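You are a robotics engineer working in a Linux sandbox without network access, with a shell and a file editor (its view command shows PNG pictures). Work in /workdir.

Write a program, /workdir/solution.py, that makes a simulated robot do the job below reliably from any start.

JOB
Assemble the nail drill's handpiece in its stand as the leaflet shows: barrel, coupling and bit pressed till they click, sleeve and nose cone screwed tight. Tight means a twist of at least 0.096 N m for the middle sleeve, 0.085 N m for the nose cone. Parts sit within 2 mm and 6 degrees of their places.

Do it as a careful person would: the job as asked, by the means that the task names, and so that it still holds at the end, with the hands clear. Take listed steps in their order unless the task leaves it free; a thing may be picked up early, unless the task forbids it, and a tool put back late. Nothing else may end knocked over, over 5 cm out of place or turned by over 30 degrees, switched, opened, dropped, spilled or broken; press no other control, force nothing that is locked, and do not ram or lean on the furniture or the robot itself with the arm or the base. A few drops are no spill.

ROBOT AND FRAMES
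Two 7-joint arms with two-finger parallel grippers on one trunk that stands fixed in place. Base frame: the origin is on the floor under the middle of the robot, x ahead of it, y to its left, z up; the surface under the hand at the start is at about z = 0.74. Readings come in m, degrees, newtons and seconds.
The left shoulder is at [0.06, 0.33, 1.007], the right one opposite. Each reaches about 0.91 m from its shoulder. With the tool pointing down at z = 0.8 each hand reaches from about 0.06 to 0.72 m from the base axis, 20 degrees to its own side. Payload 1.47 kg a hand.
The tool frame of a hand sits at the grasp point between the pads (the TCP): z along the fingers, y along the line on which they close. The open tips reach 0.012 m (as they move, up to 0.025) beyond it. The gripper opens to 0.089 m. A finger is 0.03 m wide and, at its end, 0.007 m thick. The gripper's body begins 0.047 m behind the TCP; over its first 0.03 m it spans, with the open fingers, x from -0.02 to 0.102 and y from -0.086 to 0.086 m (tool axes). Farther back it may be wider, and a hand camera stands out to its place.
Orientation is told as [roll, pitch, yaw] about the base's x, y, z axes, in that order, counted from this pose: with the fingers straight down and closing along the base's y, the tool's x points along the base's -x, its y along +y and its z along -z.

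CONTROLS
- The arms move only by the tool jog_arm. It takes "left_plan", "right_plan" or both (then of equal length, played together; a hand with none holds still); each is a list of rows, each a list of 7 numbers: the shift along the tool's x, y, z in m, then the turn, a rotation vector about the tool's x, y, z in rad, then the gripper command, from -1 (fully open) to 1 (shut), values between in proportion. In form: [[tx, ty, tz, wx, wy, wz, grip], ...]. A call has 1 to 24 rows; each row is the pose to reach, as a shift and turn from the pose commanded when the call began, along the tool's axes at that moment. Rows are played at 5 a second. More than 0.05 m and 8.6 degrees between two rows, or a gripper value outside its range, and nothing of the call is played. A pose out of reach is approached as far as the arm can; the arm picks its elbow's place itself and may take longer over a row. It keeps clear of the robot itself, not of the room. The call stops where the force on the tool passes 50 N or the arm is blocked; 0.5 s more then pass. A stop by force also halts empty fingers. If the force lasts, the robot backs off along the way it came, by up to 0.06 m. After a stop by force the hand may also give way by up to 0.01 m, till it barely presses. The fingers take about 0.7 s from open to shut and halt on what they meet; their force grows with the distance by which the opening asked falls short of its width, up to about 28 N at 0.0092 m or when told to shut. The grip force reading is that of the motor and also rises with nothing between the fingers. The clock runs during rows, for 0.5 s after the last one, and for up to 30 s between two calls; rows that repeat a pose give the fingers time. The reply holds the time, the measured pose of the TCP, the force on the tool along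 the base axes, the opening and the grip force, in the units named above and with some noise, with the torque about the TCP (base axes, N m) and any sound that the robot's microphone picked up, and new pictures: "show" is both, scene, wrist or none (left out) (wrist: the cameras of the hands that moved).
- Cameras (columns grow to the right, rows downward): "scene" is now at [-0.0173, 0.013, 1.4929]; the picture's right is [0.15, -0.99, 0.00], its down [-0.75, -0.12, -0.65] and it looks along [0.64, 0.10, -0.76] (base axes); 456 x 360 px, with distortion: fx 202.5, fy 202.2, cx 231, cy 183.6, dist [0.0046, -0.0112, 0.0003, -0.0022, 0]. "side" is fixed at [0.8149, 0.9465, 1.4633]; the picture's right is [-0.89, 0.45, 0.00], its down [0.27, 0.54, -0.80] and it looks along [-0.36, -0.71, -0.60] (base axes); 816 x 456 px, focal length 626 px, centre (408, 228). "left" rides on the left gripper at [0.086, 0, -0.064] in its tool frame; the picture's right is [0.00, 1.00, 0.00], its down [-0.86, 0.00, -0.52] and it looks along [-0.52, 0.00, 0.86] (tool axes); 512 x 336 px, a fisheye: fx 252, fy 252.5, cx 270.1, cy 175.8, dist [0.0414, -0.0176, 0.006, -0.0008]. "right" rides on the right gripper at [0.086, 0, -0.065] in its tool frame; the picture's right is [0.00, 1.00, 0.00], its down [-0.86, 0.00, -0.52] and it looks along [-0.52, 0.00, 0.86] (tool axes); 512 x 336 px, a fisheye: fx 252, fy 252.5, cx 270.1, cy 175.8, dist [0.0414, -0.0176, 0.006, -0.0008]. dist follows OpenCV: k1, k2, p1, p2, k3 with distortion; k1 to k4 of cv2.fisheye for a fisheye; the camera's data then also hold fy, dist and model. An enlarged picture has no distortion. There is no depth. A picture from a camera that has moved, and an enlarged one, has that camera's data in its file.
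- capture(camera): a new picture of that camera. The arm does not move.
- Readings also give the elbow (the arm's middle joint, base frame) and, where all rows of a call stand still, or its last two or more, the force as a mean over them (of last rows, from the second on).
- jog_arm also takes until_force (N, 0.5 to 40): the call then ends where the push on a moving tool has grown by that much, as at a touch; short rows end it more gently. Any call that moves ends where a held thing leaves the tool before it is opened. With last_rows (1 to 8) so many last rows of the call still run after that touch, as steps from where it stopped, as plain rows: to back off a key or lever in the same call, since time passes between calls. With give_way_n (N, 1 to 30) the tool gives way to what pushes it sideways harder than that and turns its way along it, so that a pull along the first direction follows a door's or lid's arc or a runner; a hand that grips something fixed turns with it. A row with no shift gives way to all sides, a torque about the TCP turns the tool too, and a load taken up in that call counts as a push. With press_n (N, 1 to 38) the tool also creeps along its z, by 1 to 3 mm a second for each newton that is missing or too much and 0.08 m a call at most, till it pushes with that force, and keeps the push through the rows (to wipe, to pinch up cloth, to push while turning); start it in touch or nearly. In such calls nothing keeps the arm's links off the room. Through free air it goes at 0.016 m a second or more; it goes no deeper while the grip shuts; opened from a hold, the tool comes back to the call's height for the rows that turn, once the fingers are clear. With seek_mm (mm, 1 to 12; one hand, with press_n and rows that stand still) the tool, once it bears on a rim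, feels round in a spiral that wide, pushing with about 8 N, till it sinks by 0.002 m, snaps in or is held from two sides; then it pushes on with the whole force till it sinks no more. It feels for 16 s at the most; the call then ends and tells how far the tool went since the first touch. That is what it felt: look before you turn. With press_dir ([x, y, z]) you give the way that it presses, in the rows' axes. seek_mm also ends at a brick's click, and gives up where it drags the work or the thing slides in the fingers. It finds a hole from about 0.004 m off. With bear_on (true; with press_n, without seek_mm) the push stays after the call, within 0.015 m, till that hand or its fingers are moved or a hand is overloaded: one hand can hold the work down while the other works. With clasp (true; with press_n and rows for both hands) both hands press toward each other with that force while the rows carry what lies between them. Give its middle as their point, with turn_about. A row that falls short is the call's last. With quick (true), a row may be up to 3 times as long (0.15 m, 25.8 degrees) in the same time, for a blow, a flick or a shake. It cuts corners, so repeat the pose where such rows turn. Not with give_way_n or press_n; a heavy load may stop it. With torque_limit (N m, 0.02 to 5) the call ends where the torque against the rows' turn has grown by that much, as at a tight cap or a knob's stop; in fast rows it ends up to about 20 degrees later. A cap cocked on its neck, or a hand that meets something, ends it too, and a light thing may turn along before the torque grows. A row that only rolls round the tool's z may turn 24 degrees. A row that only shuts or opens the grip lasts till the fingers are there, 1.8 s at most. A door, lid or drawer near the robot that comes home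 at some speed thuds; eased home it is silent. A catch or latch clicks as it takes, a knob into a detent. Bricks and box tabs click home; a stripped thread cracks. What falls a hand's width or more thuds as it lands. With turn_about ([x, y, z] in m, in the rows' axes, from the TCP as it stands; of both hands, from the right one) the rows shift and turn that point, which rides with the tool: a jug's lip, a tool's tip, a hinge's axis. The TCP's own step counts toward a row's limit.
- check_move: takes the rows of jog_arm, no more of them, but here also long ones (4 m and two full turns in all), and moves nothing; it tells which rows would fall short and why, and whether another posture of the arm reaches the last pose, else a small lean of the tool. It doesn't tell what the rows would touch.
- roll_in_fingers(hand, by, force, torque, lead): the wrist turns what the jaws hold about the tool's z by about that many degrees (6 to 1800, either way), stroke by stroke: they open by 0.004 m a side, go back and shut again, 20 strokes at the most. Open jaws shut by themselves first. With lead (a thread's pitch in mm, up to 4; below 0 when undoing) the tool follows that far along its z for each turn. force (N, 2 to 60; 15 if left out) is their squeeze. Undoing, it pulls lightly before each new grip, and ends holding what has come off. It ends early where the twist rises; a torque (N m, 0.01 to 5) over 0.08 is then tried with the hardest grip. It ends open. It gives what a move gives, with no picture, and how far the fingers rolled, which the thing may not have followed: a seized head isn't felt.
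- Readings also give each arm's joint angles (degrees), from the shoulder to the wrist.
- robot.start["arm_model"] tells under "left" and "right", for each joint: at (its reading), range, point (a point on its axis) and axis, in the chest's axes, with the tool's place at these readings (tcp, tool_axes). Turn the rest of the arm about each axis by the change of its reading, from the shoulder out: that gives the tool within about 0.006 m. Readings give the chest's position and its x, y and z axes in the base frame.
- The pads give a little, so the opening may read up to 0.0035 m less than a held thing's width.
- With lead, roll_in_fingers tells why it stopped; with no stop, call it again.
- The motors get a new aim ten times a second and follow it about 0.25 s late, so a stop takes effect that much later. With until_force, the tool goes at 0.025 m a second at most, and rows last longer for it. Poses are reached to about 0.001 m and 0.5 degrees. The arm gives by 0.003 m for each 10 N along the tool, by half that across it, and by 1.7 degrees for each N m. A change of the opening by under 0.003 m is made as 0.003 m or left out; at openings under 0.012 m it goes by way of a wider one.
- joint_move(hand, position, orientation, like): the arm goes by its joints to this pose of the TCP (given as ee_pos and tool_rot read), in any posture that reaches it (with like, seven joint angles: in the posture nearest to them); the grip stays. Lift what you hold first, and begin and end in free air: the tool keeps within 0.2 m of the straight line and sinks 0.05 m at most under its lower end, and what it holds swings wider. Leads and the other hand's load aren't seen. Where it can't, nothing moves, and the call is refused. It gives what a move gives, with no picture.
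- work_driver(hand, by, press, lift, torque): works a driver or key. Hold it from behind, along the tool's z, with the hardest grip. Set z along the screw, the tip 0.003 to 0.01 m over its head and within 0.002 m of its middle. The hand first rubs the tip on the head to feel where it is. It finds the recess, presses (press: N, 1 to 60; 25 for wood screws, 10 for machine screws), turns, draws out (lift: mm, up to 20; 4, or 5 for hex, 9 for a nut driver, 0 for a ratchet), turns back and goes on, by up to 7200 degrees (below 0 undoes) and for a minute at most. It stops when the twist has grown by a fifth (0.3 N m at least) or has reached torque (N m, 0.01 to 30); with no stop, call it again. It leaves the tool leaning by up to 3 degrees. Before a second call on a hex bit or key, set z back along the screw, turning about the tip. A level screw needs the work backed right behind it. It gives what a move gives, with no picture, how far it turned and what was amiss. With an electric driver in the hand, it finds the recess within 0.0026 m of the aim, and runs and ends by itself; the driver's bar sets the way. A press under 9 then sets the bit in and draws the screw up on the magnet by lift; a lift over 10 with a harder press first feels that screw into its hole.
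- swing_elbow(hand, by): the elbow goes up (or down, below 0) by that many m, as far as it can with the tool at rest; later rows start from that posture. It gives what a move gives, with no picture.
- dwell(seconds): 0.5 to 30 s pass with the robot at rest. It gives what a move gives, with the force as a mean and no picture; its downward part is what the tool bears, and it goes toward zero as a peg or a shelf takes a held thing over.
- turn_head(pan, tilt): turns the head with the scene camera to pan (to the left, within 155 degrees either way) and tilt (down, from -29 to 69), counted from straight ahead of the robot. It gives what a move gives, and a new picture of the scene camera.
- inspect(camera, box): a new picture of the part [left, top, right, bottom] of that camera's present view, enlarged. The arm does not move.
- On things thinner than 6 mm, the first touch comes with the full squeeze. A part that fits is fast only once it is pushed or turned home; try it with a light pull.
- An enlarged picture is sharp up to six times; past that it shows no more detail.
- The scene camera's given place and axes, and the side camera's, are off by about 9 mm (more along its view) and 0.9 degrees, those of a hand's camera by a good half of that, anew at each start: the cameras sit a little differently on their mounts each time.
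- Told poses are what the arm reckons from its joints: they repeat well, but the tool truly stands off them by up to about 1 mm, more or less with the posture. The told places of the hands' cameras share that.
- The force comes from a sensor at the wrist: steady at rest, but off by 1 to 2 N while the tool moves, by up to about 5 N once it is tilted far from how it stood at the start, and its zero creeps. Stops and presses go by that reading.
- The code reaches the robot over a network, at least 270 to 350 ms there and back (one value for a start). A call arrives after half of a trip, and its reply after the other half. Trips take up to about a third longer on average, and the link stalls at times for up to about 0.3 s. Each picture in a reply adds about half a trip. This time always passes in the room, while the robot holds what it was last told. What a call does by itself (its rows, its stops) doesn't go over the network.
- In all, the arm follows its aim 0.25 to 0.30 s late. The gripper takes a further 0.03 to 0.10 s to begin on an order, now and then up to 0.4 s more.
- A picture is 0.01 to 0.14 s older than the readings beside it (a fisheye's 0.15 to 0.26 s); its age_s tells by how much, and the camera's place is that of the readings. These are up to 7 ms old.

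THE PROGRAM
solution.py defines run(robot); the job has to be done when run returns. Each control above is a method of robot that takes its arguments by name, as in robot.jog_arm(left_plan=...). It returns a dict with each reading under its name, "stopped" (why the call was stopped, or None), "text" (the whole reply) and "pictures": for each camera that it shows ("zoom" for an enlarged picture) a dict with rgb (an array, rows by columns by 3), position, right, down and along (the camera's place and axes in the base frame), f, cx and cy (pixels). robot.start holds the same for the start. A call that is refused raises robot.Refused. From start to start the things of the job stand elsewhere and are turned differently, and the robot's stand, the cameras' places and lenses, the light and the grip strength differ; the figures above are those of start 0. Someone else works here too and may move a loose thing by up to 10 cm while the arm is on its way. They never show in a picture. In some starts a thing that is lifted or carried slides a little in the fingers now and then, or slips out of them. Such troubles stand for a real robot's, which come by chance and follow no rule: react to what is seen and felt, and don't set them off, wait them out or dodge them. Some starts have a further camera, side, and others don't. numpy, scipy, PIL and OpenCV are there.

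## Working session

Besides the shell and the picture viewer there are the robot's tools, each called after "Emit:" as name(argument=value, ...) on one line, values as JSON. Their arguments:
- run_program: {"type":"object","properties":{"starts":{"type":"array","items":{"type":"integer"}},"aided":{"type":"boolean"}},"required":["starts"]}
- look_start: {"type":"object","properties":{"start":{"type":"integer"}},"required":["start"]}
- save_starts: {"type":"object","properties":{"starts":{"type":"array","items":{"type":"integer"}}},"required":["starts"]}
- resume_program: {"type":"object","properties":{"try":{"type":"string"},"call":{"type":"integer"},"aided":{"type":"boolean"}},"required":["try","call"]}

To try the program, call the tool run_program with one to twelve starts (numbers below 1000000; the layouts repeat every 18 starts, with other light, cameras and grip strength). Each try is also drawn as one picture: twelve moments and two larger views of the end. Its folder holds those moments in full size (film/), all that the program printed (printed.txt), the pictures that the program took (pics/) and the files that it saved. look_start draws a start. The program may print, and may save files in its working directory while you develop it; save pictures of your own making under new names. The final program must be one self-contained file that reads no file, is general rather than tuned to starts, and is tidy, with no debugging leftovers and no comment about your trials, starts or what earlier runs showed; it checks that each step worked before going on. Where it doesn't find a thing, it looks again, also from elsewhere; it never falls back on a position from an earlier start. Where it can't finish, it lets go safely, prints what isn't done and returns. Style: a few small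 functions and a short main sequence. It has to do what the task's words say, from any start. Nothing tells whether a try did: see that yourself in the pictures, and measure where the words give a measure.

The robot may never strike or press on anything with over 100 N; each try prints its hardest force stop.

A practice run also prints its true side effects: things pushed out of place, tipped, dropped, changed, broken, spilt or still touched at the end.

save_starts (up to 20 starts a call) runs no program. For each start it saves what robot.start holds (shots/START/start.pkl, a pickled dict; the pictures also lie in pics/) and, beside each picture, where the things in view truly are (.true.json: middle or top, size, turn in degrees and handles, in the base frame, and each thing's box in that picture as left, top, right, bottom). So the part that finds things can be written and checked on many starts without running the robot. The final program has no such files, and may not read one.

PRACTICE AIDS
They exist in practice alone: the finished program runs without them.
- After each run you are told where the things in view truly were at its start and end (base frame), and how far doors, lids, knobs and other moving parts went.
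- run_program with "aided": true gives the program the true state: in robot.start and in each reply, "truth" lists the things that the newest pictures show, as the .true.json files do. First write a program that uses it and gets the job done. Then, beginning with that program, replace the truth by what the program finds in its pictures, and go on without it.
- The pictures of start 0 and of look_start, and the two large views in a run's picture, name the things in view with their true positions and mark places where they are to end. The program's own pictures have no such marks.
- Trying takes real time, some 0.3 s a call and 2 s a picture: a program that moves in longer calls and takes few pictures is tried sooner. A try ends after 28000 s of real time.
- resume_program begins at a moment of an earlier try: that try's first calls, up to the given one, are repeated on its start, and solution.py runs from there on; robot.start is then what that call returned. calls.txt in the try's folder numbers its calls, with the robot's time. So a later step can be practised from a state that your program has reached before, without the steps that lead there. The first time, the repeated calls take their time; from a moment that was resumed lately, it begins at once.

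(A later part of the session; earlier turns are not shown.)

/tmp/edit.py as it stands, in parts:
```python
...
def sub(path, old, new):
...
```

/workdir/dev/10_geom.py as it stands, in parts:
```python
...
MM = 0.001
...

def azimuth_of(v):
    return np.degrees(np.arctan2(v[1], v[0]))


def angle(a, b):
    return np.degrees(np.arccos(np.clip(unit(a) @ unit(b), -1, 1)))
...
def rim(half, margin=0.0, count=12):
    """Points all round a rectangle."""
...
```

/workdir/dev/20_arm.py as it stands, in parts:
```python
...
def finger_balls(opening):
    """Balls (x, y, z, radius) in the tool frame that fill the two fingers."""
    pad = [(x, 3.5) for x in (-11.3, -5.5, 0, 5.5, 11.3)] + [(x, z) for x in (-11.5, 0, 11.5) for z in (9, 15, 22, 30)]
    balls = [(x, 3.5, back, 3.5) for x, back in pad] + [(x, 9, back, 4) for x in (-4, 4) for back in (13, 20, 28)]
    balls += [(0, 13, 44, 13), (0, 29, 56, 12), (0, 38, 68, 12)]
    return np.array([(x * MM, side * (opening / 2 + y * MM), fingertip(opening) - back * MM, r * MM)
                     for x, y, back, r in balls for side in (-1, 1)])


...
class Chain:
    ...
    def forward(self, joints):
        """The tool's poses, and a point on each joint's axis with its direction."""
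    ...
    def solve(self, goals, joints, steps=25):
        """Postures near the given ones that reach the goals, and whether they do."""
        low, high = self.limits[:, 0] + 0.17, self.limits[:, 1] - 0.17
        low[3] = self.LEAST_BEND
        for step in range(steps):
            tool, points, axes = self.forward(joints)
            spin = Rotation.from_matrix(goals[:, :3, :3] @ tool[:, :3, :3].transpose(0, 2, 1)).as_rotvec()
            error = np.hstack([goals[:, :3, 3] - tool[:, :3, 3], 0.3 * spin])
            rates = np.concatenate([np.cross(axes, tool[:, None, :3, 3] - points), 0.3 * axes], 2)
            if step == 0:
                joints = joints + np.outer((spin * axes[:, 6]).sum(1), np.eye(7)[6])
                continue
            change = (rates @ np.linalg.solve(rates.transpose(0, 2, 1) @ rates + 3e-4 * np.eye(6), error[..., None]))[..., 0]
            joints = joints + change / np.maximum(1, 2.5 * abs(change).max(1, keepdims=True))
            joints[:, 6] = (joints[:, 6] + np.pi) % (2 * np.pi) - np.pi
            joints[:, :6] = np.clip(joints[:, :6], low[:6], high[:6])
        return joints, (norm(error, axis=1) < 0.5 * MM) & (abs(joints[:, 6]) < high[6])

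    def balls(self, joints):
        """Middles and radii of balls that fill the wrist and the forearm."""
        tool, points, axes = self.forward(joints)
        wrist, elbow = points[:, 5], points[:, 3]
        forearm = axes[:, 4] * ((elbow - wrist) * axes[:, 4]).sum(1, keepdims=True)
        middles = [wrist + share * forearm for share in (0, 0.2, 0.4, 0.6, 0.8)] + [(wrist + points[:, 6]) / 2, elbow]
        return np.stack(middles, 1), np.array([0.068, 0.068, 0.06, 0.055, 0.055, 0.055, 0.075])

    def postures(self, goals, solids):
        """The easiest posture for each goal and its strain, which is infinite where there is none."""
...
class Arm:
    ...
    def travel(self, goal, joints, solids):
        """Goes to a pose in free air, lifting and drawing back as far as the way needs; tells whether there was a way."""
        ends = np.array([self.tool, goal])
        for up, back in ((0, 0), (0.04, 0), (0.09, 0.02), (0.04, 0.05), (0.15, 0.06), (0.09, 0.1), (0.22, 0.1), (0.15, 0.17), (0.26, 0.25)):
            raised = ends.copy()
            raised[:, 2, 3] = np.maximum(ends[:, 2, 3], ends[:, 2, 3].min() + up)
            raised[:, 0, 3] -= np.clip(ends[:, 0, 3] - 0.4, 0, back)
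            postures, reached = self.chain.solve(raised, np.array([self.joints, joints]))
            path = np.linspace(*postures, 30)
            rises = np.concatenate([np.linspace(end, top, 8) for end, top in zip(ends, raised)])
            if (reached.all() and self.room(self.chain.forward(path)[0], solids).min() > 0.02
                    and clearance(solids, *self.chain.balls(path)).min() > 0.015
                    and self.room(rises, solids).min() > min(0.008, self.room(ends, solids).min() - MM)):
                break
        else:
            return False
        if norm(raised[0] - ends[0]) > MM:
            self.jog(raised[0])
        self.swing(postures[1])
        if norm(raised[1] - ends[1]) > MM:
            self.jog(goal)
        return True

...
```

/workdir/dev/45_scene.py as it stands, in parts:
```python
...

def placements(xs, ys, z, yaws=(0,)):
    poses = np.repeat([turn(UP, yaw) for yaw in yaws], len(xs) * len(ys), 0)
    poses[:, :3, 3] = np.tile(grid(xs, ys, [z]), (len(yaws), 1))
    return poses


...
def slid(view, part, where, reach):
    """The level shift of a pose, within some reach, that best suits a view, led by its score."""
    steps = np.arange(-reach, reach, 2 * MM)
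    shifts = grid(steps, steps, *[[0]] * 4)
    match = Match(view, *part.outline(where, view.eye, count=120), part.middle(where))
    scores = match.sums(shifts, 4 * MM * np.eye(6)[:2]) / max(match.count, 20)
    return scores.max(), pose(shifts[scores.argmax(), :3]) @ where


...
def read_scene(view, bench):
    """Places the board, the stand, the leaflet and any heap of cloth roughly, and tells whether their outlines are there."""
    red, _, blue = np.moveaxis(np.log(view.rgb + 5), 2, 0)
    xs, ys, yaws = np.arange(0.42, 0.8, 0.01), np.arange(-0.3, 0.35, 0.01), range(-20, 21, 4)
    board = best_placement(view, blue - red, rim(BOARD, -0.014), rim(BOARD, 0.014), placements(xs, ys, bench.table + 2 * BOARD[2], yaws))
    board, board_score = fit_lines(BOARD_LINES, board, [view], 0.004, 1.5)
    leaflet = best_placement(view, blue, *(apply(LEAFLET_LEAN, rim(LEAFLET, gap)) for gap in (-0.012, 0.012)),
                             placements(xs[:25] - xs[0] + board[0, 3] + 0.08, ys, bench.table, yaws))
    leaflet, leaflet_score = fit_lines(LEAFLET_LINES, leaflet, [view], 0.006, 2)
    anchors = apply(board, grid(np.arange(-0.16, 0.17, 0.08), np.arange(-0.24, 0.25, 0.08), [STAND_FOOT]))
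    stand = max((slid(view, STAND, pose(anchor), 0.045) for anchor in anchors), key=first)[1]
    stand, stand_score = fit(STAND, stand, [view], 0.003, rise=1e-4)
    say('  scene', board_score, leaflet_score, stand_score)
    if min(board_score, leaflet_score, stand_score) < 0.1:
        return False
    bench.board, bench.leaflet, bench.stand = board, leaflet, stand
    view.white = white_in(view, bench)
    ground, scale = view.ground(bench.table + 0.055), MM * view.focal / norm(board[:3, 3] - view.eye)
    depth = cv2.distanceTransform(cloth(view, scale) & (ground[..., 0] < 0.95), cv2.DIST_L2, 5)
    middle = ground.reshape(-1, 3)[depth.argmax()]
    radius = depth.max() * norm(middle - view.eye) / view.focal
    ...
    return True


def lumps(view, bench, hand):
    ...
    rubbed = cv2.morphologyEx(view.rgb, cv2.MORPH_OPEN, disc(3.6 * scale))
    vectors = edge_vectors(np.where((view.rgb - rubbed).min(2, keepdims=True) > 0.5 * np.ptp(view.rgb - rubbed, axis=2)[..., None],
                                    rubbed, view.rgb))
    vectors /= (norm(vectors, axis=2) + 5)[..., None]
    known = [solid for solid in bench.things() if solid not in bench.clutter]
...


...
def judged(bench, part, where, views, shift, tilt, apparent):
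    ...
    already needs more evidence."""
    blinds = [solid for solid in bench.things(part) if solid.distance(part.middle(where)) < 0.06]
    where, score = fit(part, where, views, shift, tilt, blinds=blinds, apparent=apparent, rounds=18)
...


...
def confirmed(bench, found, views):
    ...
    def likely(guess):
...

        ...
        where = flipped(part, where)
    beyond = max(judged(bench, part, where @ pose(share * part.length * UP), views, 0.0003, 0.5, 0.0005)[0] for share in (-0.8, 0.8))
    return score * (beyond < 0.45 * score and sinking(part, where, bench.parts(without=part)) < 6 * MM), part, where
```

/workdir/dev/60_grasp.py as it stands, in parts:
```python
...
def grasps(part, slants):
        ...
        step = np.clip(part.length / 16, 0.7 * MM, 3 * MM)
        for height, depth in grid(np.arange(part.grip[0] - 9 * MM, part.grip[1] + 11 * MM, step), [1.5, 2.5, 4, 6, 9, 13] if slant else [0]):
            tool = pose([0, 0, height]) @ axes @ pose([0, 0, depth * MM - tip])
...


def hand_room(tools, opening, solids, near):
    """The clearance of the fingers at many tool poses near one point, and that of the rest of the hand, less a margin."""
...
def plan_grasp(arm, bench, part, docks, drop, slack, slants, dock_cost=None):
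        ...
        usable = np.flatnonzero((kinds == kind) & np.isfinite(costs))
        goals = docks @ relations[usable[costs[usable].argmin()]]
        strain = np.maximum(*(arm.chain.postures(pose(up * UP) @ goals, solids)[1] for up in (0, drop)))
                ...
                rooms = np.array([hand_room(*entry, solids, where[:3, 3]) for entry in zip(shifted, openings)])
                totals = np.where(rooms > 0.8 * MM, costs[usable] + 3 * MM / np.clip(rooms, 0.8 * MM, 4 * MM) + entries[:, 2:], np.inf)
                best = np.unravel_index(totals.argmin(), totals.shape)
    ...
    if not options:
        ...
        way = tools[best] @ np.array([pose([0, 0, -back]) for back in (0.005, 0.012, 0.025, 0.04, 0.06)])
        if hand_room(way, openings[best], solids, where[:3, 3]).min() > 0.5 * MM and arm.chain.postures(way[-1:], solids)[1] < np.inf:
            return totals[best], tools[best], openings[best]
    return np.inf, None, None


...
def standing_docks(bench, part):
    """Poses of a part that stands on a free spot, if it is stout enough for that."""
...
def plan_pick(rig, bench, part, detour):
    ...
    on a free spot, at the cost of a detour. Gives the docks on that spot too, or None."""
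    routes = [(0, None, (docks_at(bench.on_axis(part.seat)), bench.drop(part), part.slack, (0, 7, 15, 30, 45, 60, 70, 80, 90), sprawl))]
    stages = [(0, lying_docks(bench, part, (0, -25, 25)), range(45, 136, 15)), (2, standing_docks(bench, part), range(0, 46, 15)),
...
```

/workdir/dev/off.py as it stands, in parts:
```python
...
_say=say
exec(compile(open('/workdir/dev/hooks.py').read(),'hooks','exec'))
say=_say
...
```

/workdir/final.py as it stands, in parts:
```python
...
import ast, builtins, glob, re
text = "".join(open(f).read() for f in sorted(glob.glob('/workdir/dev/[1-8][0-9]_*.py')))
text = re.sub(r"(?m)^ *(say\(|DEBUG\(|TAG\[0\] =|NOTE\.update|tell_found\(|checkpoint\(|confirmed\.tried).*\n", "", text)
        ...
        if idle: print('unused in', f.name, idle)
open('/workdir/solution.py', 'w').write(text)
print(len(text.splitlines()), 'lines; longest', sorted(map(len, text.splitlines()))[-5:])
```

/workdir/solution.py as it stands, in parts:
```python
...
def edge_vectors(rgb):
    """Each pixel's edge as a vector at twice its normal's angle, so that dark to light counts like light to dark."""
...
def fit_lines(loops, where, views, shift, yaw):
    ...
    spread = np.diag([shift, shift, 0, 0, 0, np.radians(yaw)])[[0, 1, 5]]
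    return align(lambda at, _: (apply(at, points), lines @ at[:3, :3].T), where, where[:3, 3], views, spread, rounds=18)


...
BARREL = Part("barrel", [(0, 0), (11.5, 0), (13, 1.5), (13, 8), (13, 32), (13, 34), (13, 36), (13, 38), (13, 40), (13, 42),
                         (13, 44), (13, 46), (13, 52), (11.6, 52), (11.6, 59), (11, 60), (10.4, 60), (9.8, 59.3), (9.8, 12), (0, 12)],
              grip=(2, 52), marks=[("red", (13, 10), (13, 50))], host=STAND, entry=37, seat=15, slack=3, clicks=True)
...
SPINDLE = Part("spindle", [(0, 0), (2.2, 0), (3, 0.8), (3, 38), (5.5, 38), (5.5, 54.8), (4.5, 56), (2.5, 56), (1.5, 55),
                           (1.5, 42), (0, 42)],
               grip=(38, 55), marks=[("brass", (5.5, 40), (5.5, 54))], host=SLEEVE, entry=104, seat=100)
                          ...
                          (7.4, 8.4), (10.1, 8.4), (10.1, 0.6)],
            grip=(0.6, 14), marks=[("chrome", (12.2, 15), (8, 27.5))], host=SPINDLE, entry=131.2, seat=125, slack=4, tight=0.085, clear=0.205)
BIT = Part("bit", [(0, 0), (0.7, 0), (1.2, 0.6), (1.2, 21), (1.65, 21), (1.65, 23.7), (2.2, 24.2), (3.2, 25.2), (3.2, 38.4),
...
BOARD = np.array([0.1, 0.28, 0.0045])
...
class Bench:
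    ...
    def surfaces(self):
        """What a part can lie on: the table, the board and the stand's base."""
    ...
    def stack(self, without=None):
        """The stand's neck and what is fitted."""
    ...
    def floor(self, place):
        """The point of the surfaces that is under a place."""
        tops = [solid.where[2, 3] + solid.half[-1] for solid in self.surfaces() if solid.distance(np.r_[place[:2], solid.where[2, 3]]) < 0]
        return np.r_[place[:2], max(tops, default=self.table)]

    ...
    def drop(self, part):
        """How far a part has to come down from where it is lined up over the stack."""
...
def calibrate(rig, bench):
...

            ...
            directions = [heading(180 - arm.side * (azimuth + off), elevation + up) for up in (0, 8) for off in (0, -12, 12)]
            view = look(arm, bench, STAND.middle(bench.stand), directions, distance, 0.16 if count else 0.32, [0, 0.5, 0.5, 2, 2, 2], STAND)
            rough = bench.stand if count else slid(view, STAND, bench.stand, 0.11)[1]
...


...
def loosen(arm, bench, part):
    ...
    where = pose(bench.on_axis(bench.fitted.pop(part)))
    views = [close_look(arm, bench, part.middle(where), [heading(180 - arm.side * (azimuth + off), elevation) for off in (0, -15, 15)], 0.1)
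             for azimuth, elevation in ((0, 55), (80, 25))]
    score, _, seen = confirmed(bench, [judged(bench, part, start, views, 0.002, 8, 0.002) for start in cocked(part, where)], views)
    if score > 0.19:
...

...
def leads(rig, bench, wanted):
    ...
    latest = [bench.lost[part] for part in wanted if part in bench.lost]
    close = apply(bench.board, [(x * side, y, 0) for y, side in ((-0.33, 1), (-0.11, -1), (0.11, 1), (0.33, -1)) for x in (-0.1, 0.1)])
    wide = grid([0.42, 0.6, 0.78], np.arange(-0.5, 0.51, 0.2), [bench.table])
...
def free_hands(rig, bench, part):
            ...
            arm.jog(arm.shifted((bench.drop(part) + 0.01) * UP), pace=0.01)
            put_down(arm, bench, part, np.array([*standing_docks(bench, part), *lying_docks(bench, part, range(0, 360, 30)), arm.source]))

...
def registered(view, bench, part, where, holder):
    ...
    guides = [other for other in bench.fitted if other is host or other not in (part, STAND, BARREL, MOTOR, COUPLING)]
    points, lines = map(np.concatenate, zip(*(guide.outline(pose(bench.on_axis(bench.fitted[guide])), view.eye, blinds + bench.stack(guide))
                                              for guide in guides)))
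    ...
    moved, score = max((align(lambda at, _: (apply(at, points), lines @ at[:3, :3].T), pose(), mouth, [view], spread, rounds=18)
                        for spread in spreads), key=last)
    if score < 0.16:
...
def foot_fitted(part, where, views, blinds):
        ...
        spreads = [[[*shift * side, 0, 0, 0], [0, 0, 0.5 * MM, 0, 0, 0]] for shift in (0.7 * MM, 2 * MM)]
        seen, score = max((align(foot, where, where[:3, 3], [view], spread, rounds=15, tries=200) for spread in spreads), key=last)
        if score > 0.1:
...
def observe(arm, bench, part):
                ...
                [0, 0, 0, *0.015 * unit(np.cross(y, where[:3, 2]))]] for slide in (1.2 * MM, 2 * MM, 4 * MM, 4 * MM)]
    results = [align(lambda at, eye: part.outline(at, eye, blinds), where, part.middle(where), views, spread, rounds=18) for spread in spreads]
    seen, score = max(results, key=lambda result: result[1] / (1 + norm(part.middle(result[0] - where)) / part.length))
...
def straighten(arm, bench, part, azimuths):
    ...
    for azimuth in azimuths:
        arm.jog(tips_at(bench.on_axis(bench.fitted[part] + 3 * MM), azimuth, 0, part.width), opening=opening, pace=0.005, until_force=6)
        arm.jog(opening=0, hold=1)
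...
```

```bash
cd /workdir && cat > /tmp/p7.py <<'EOF'
exec(open('/tmp/edit.py').read())
import glob
sub('/workdir/dev/10_geom.py','''def azimuth_of(v):
    return np.degrees(np.arctan2(v[1], v[0]))


''','')
open('/workdir/dev/hooks.py','a').write('''def azimuth_of(v):
    return np.degrees(np.arctan2(v[1], v[0]))
''')
sub('/workdir/dev/20_arm.py','''        tool, points, axes = self.forward(joints)
        wrist,''','''        _, points, axes = self.forward(joints)
        wrist,''')
import os; os.system('python3 /workdir/final.py >/dev/null; cp /workdir/solution.py /tmp/before.py')
def wrap(before, after):
    "break the line between two pieces, aligned with the innermost open bracket"
    hits=[f for f in glob.glob('/workdir/dev/[1-8][0-9]_*.py') if before+' '+after in open(f).read()]
    assert len(hits)==1,(before,hits)
    s=open(hits[0]).read(); assert s.count(before+' '+after)==1,before
    i=s.index(before+' '+after)+len(before); line=s[s.rfind('\n',0,i)+1:i]; stack=[]
    for k,c in enumerate(line):
        if c in '([': stack.append(k)
        if c in ')]' and stack: stack.pop()
    col=stack[-1]+1 if stack else len(line)-len(line.lstrip())
    open(hits[0],'w').write(s[:i]+'\n'+' '*col+s[i+1:])
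for a,b in [('(0.15, 0.06),','(0.09, 0.1)'),('(10.4, 60),','(9.8, 59.3)'),('(8, 27.5))],','host=SPINDLE'),
 ('for solid in self.surfaces()','if solid.distance'),('rim(BOARD, 0.014),','placements('),
 ('views, 0.0003, 0.5, 0.0005)[0]','for share'),('0.16 if count else 0.32,','[0, 0.5'),
 ('(azimuth + off), elevation)','for off in (0, -15'),('views, 0.002, 8, 0.002)','for start in cocked'),
 ('(0.33, -1))','for x in'),('part.grip[1] + 11 * MM, step),','[1.5'),('np.where(rooms > 0.8 * MM,','costs[usable]'),
 ('bench.drop(part), part.slack,','(0, 7, 15'),('[*standing_docks(bench, part),','*lying_docks'),
 ('view.eye,','blinds + bench.stack(guide)'),('rounds=15, tries=200)','for spread'),('views, spread, rounds=18)','for spread in spreads]'),
 ('azimuth, 0, part.width),','opening=opening, pace=0.005')]:
    wrap(a,b)
os.system('python3 /workdir/final.py')
import ast; print('same code', ast.dump(ast.parse(open('/tmp/before.py').read()))==ast.dump(ast.parse(open('/workdir/solution.py').read())))
sub('/workdir/dev/45_scene.py','''    vectors = edge_vectors(np.where((view.rgb - rubbed).min(2, keepdims=True) > 0.5 * np.ptp(view.rgb - rubbed, axis=2)[..., None],
                                    rubbed, view.rgb))
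''','''    lettering = (view.rgb - rubbed).min(2) > 0.5 * np.ptp(view.rgb - rubbed, axis=2)
    vectors = edge_vectors(np.where(lettering[..., None], rubbed, view.rgb))
''')
sub('/workdir/dev/60_grasp.py','''        if hand_room(way, openings[best], solids, where[:3, 3]).min() > 0.5 * MM and arm.chain.postures(way[-1:], solids)[1] < np.inf:
''','''        free = hand_room(way, openings[best], solids, where[:3, 3]).min() > 0.5 * MM
        if free and arm.chain.postures(way[-1:], solids)[1] < np.inf:
''')
EOF
python3 /tmp/p7.py; python3 final.py; python3 -c "
import solution; print('imports ok')"; sed -n '/^def loosen/,/^def survey/p;/^def assemble/,$p' solution.py; md5sum solution.py; cp solution.py old/final_1.py; rm -rf old/dev_043; cp -r dev old/dev_043
```

```text
unbound set()
never used set()
attributes never read set()
1642 lines; longest [130, 130, 130, 131, 134]
same code True
unbound set()
never used set()
attributes never read set()
1643 lines; longest [130, 130, 130, 130, 130]
imports ok
def loosen(arm, bench, part):
    """Notes how a part that sits wrongly on the stack lies there, so that it will be taken off again."""
    where = pose(bench.on_axis(bench.fitted.pop(part)))
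    views = [close_look(arm, bench, part.middle(where), [heading(180 - arm.side * (azimuth + off), elevation)
                                                         for off in (0, -15, 15)], 0.1)
             for azimuth, elevation in ((0, 55), (80, 25))]
    score, _, seen = confirmed(bench, [judged(bench, part, start, views, 0.002, 8, 0.002)
                                       for start in cocked(part, where)], views)
    if score > 0.19:
        bench.loose[part] = seen
    else:
        bench.lose(part, where[:3, 3])


def survey(rig, bench, stations, least):
def assemble(rig, bench, part):
    """Puts a part in its place and makes it fast, going over a step again where it did not work."""
    free, fast, efforts = not (part.snug or part.tight), False, 0
    for attempt in range(10):
        try:
            free_hands(rig, bench, part)
            if attempt % 3 == 2:
                calibrate(rig, bench)
            if part in bench.fitted and efforts >= 3:
                loosen(nearer(rig, bench.on_axis(0)), bench, part)
            if part not in bench.fitted:
                arm = fetch(rig, bench, part)
                fast, efforts = insert(arm, bench, part), 0
                if measure(arm.other, bench, part) < TOLERANCE and (fast or free):
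                    return True
            efforts += 1
            arm, done = (screw if part.tight else press)(rig, bench, part, again=efforts > 1)
            fast = done or (fast and part.clicks)
            if measure(arm, bench, part) < TOLERANCE and fast:
                return True
            raise Trouble(f"the {part.name} is not home")
        except Trouble as trouble:
            print(f"Trouble: {trouble}.")
            if isinstance(trouble, Missing):
                break
    with contextlib.suppress(Trouble):
        free_hands(rig, bench, part)
    return False


def prepare(rig, bench):
    """Finds the stand and the parts; tells whether the stand was found."""
    for _ in range(3):
        try:
            get_bearings(rig, bench)
            search(rig, bench, LEAFLET_ORDER)
            return True
        except Trouble as trouble:
            print(f"Trouble: {trouble}.")
    return False


def run(robot):
    rig, bench, undone = Rig(robot), Bench(), list(LEAFLET_ORDER)
    if prepare(rig, bench):
        while undone and assemble(rig, bench, undone[0]):
            bench.fitted[undone[0]] = undone[0].seat
            undone.pop(0)
    for arm in rig.arms:
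        with contextlib.suppress(Trouble):
            park(arm, bench)
    print("Not fitted: " + ", ".join(part.name for part in undone) if undone else "The handpiece is assembled.")
1c8a3f5d1cc9c927aa7cdf6c34d22fd7  solution.py
```

```bash
cd /workdir; md5sum solution.py; wc -l solution.py; sed -n 1,120p solution.py
```

```text
1c8a3f5d1cc9c927aa7cdf6c34d22fd7  solution.py
1643 solution.py
"""Assembles the nail drill's handpiece in its stand.

The head's camera reads the layout of the table, and the hands' cameras, calibrated on the stand, find each part by
its outline and colours. In the leaflet's order, one hand takes a part and holds it over the stack while the other
hand's camera measures how it hangs. It is lowered by feel, pressed till it clicks or screwed tight where it needs
that, and its height is checked before the next part is fetched. The main sequence is run(), at the end of the file.
"""
import contextlib
import itertools
import operator
import re

import cv2
import numpy as np
from scipy.ndimage import binary_fill_holes
from scipy.optimize import least_squares
from scipy.spatial.distance import cdist
from scipy.spatial.transform import Rotation

MM = 0.001
UP = np.array([0.0, 0.0, 1.0])
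TOOL_DOWN = np.diag([-1.0, 1.0, -1.0])
RANDOM = np.random.default_rng(0)
norm, first, last = np.linalg.norm, operator.itemgetter(0), operator.itemgetter(-1)


class Trouble(Exception):
    """A step did not work out."""


class Refusal(Trouble):
    """The robot did not carry a call out."""


class Missing(Trouble):
    """A part is nowhere to be seen."""


# ---------------------------------------------------------------- geometry

def unit(v):
    return np.asarray(v, float) / norm(v, axis=-1, keepdims=True)


def heading(azimuth, elevation=0.0):
    a, e = np.radians(azimuth), np.radians(elevation)
    return np.array([np.cos(a) * np.cos(e), np.sin(a) * np.cos(e), np.sin(e)])


def angle(a, b):
    return np.degrees(np.arccos(np.clip(unit(a) @ unit(b), -1, 1)))


def pose(place=(0, 0, 0), axes=np.eye(3)):
    matrix = np.eye(4)
    matrix[:3, :3], matrix[:3, 3] = axes, place
    return matrix


def turn(axis, degrees):
    return pose(axes=Rotation.from_rotvec(np.radians(degrees) * unit(axis)).as_matrix())


def twist(six):
    """The pose for a shift and a rotation vector."""
    return pose(six[:3], Rotation.from_rotvec(six[3:6]).as_matrix())


def along(place, axis, toward=(0.8, 0.6, 0.01)):
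    """The pose at a place whose z is the axis and whose x points as nearly as it can toward a direction."""
    y = unit(np.cross(axis, toward))
    return pose(place, np.column_stack([np.cross(y, unit(axis)), y, unit(axis)]))


def inverse(matrix):
    return np.linalg.inv(matrix)


def apply(matrix, points):
    """Points moved by one pose or by each of several."""
    points = np.asarray(points, float)
    shift = matrix[..., :3, 3]
    return points @ np.swapaxes(matrix[..., :3, :3], -1, -2) + (shift[..., None, :] if points.ndim > 1 else shift)


def grid(*ranges):
    return np.array(list(itertools.product(*ranges)), float)


def rings(section, count):
    """Points all round the z axis for each (radius, height)."""
    turns = np.linspace(0, 2 * np.pi, count, endpoint=False)
    return np.array([(r * np.cos(a), r * np.sin(a), z) for r, z in section for a in turns])


def rim(half, margin=0.0, count=12):
    """Points all round a rectangle."""
    corners = np.array([(-1, -1, 0), (1, -1, 0), (1, 1, 0), (-1, 1, 0)]) * (half + margin)
    return np.concatenate([np.linspace(a, b, count, endpoint=False) for a, b in zip(corners, np.roll(corners, -1, 0))])


# ---------------------------------------------------------------- solids and clearance

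class Solid:
    """A box (three half sizes) or a cylinder (radius, half length) that the hands keep off."""

    def __init__(self, where, *half):
        self.where, self.into, self.half = where, inverse(where), half

    def distance(self, points):
        x, y, z = np.moveaxis(apply(self.into, points), -1, 0)
        spans = (np.hypot(x, y), abs(z)) if len(self.half) == 2 else (abs(x), abs(y), abs(z))
        return np.max([span - half for span, half in zip(spans, self.half)], 0)

    def corners(self, margin):
        half = np.add(self.half, margin)
        return apply(self.where, grid(*np.outer(half, [-1, 1])) if len(half) == 3 else rings([half, half * [1, -1]], 16))


def clearance(solids, points, radii):
```

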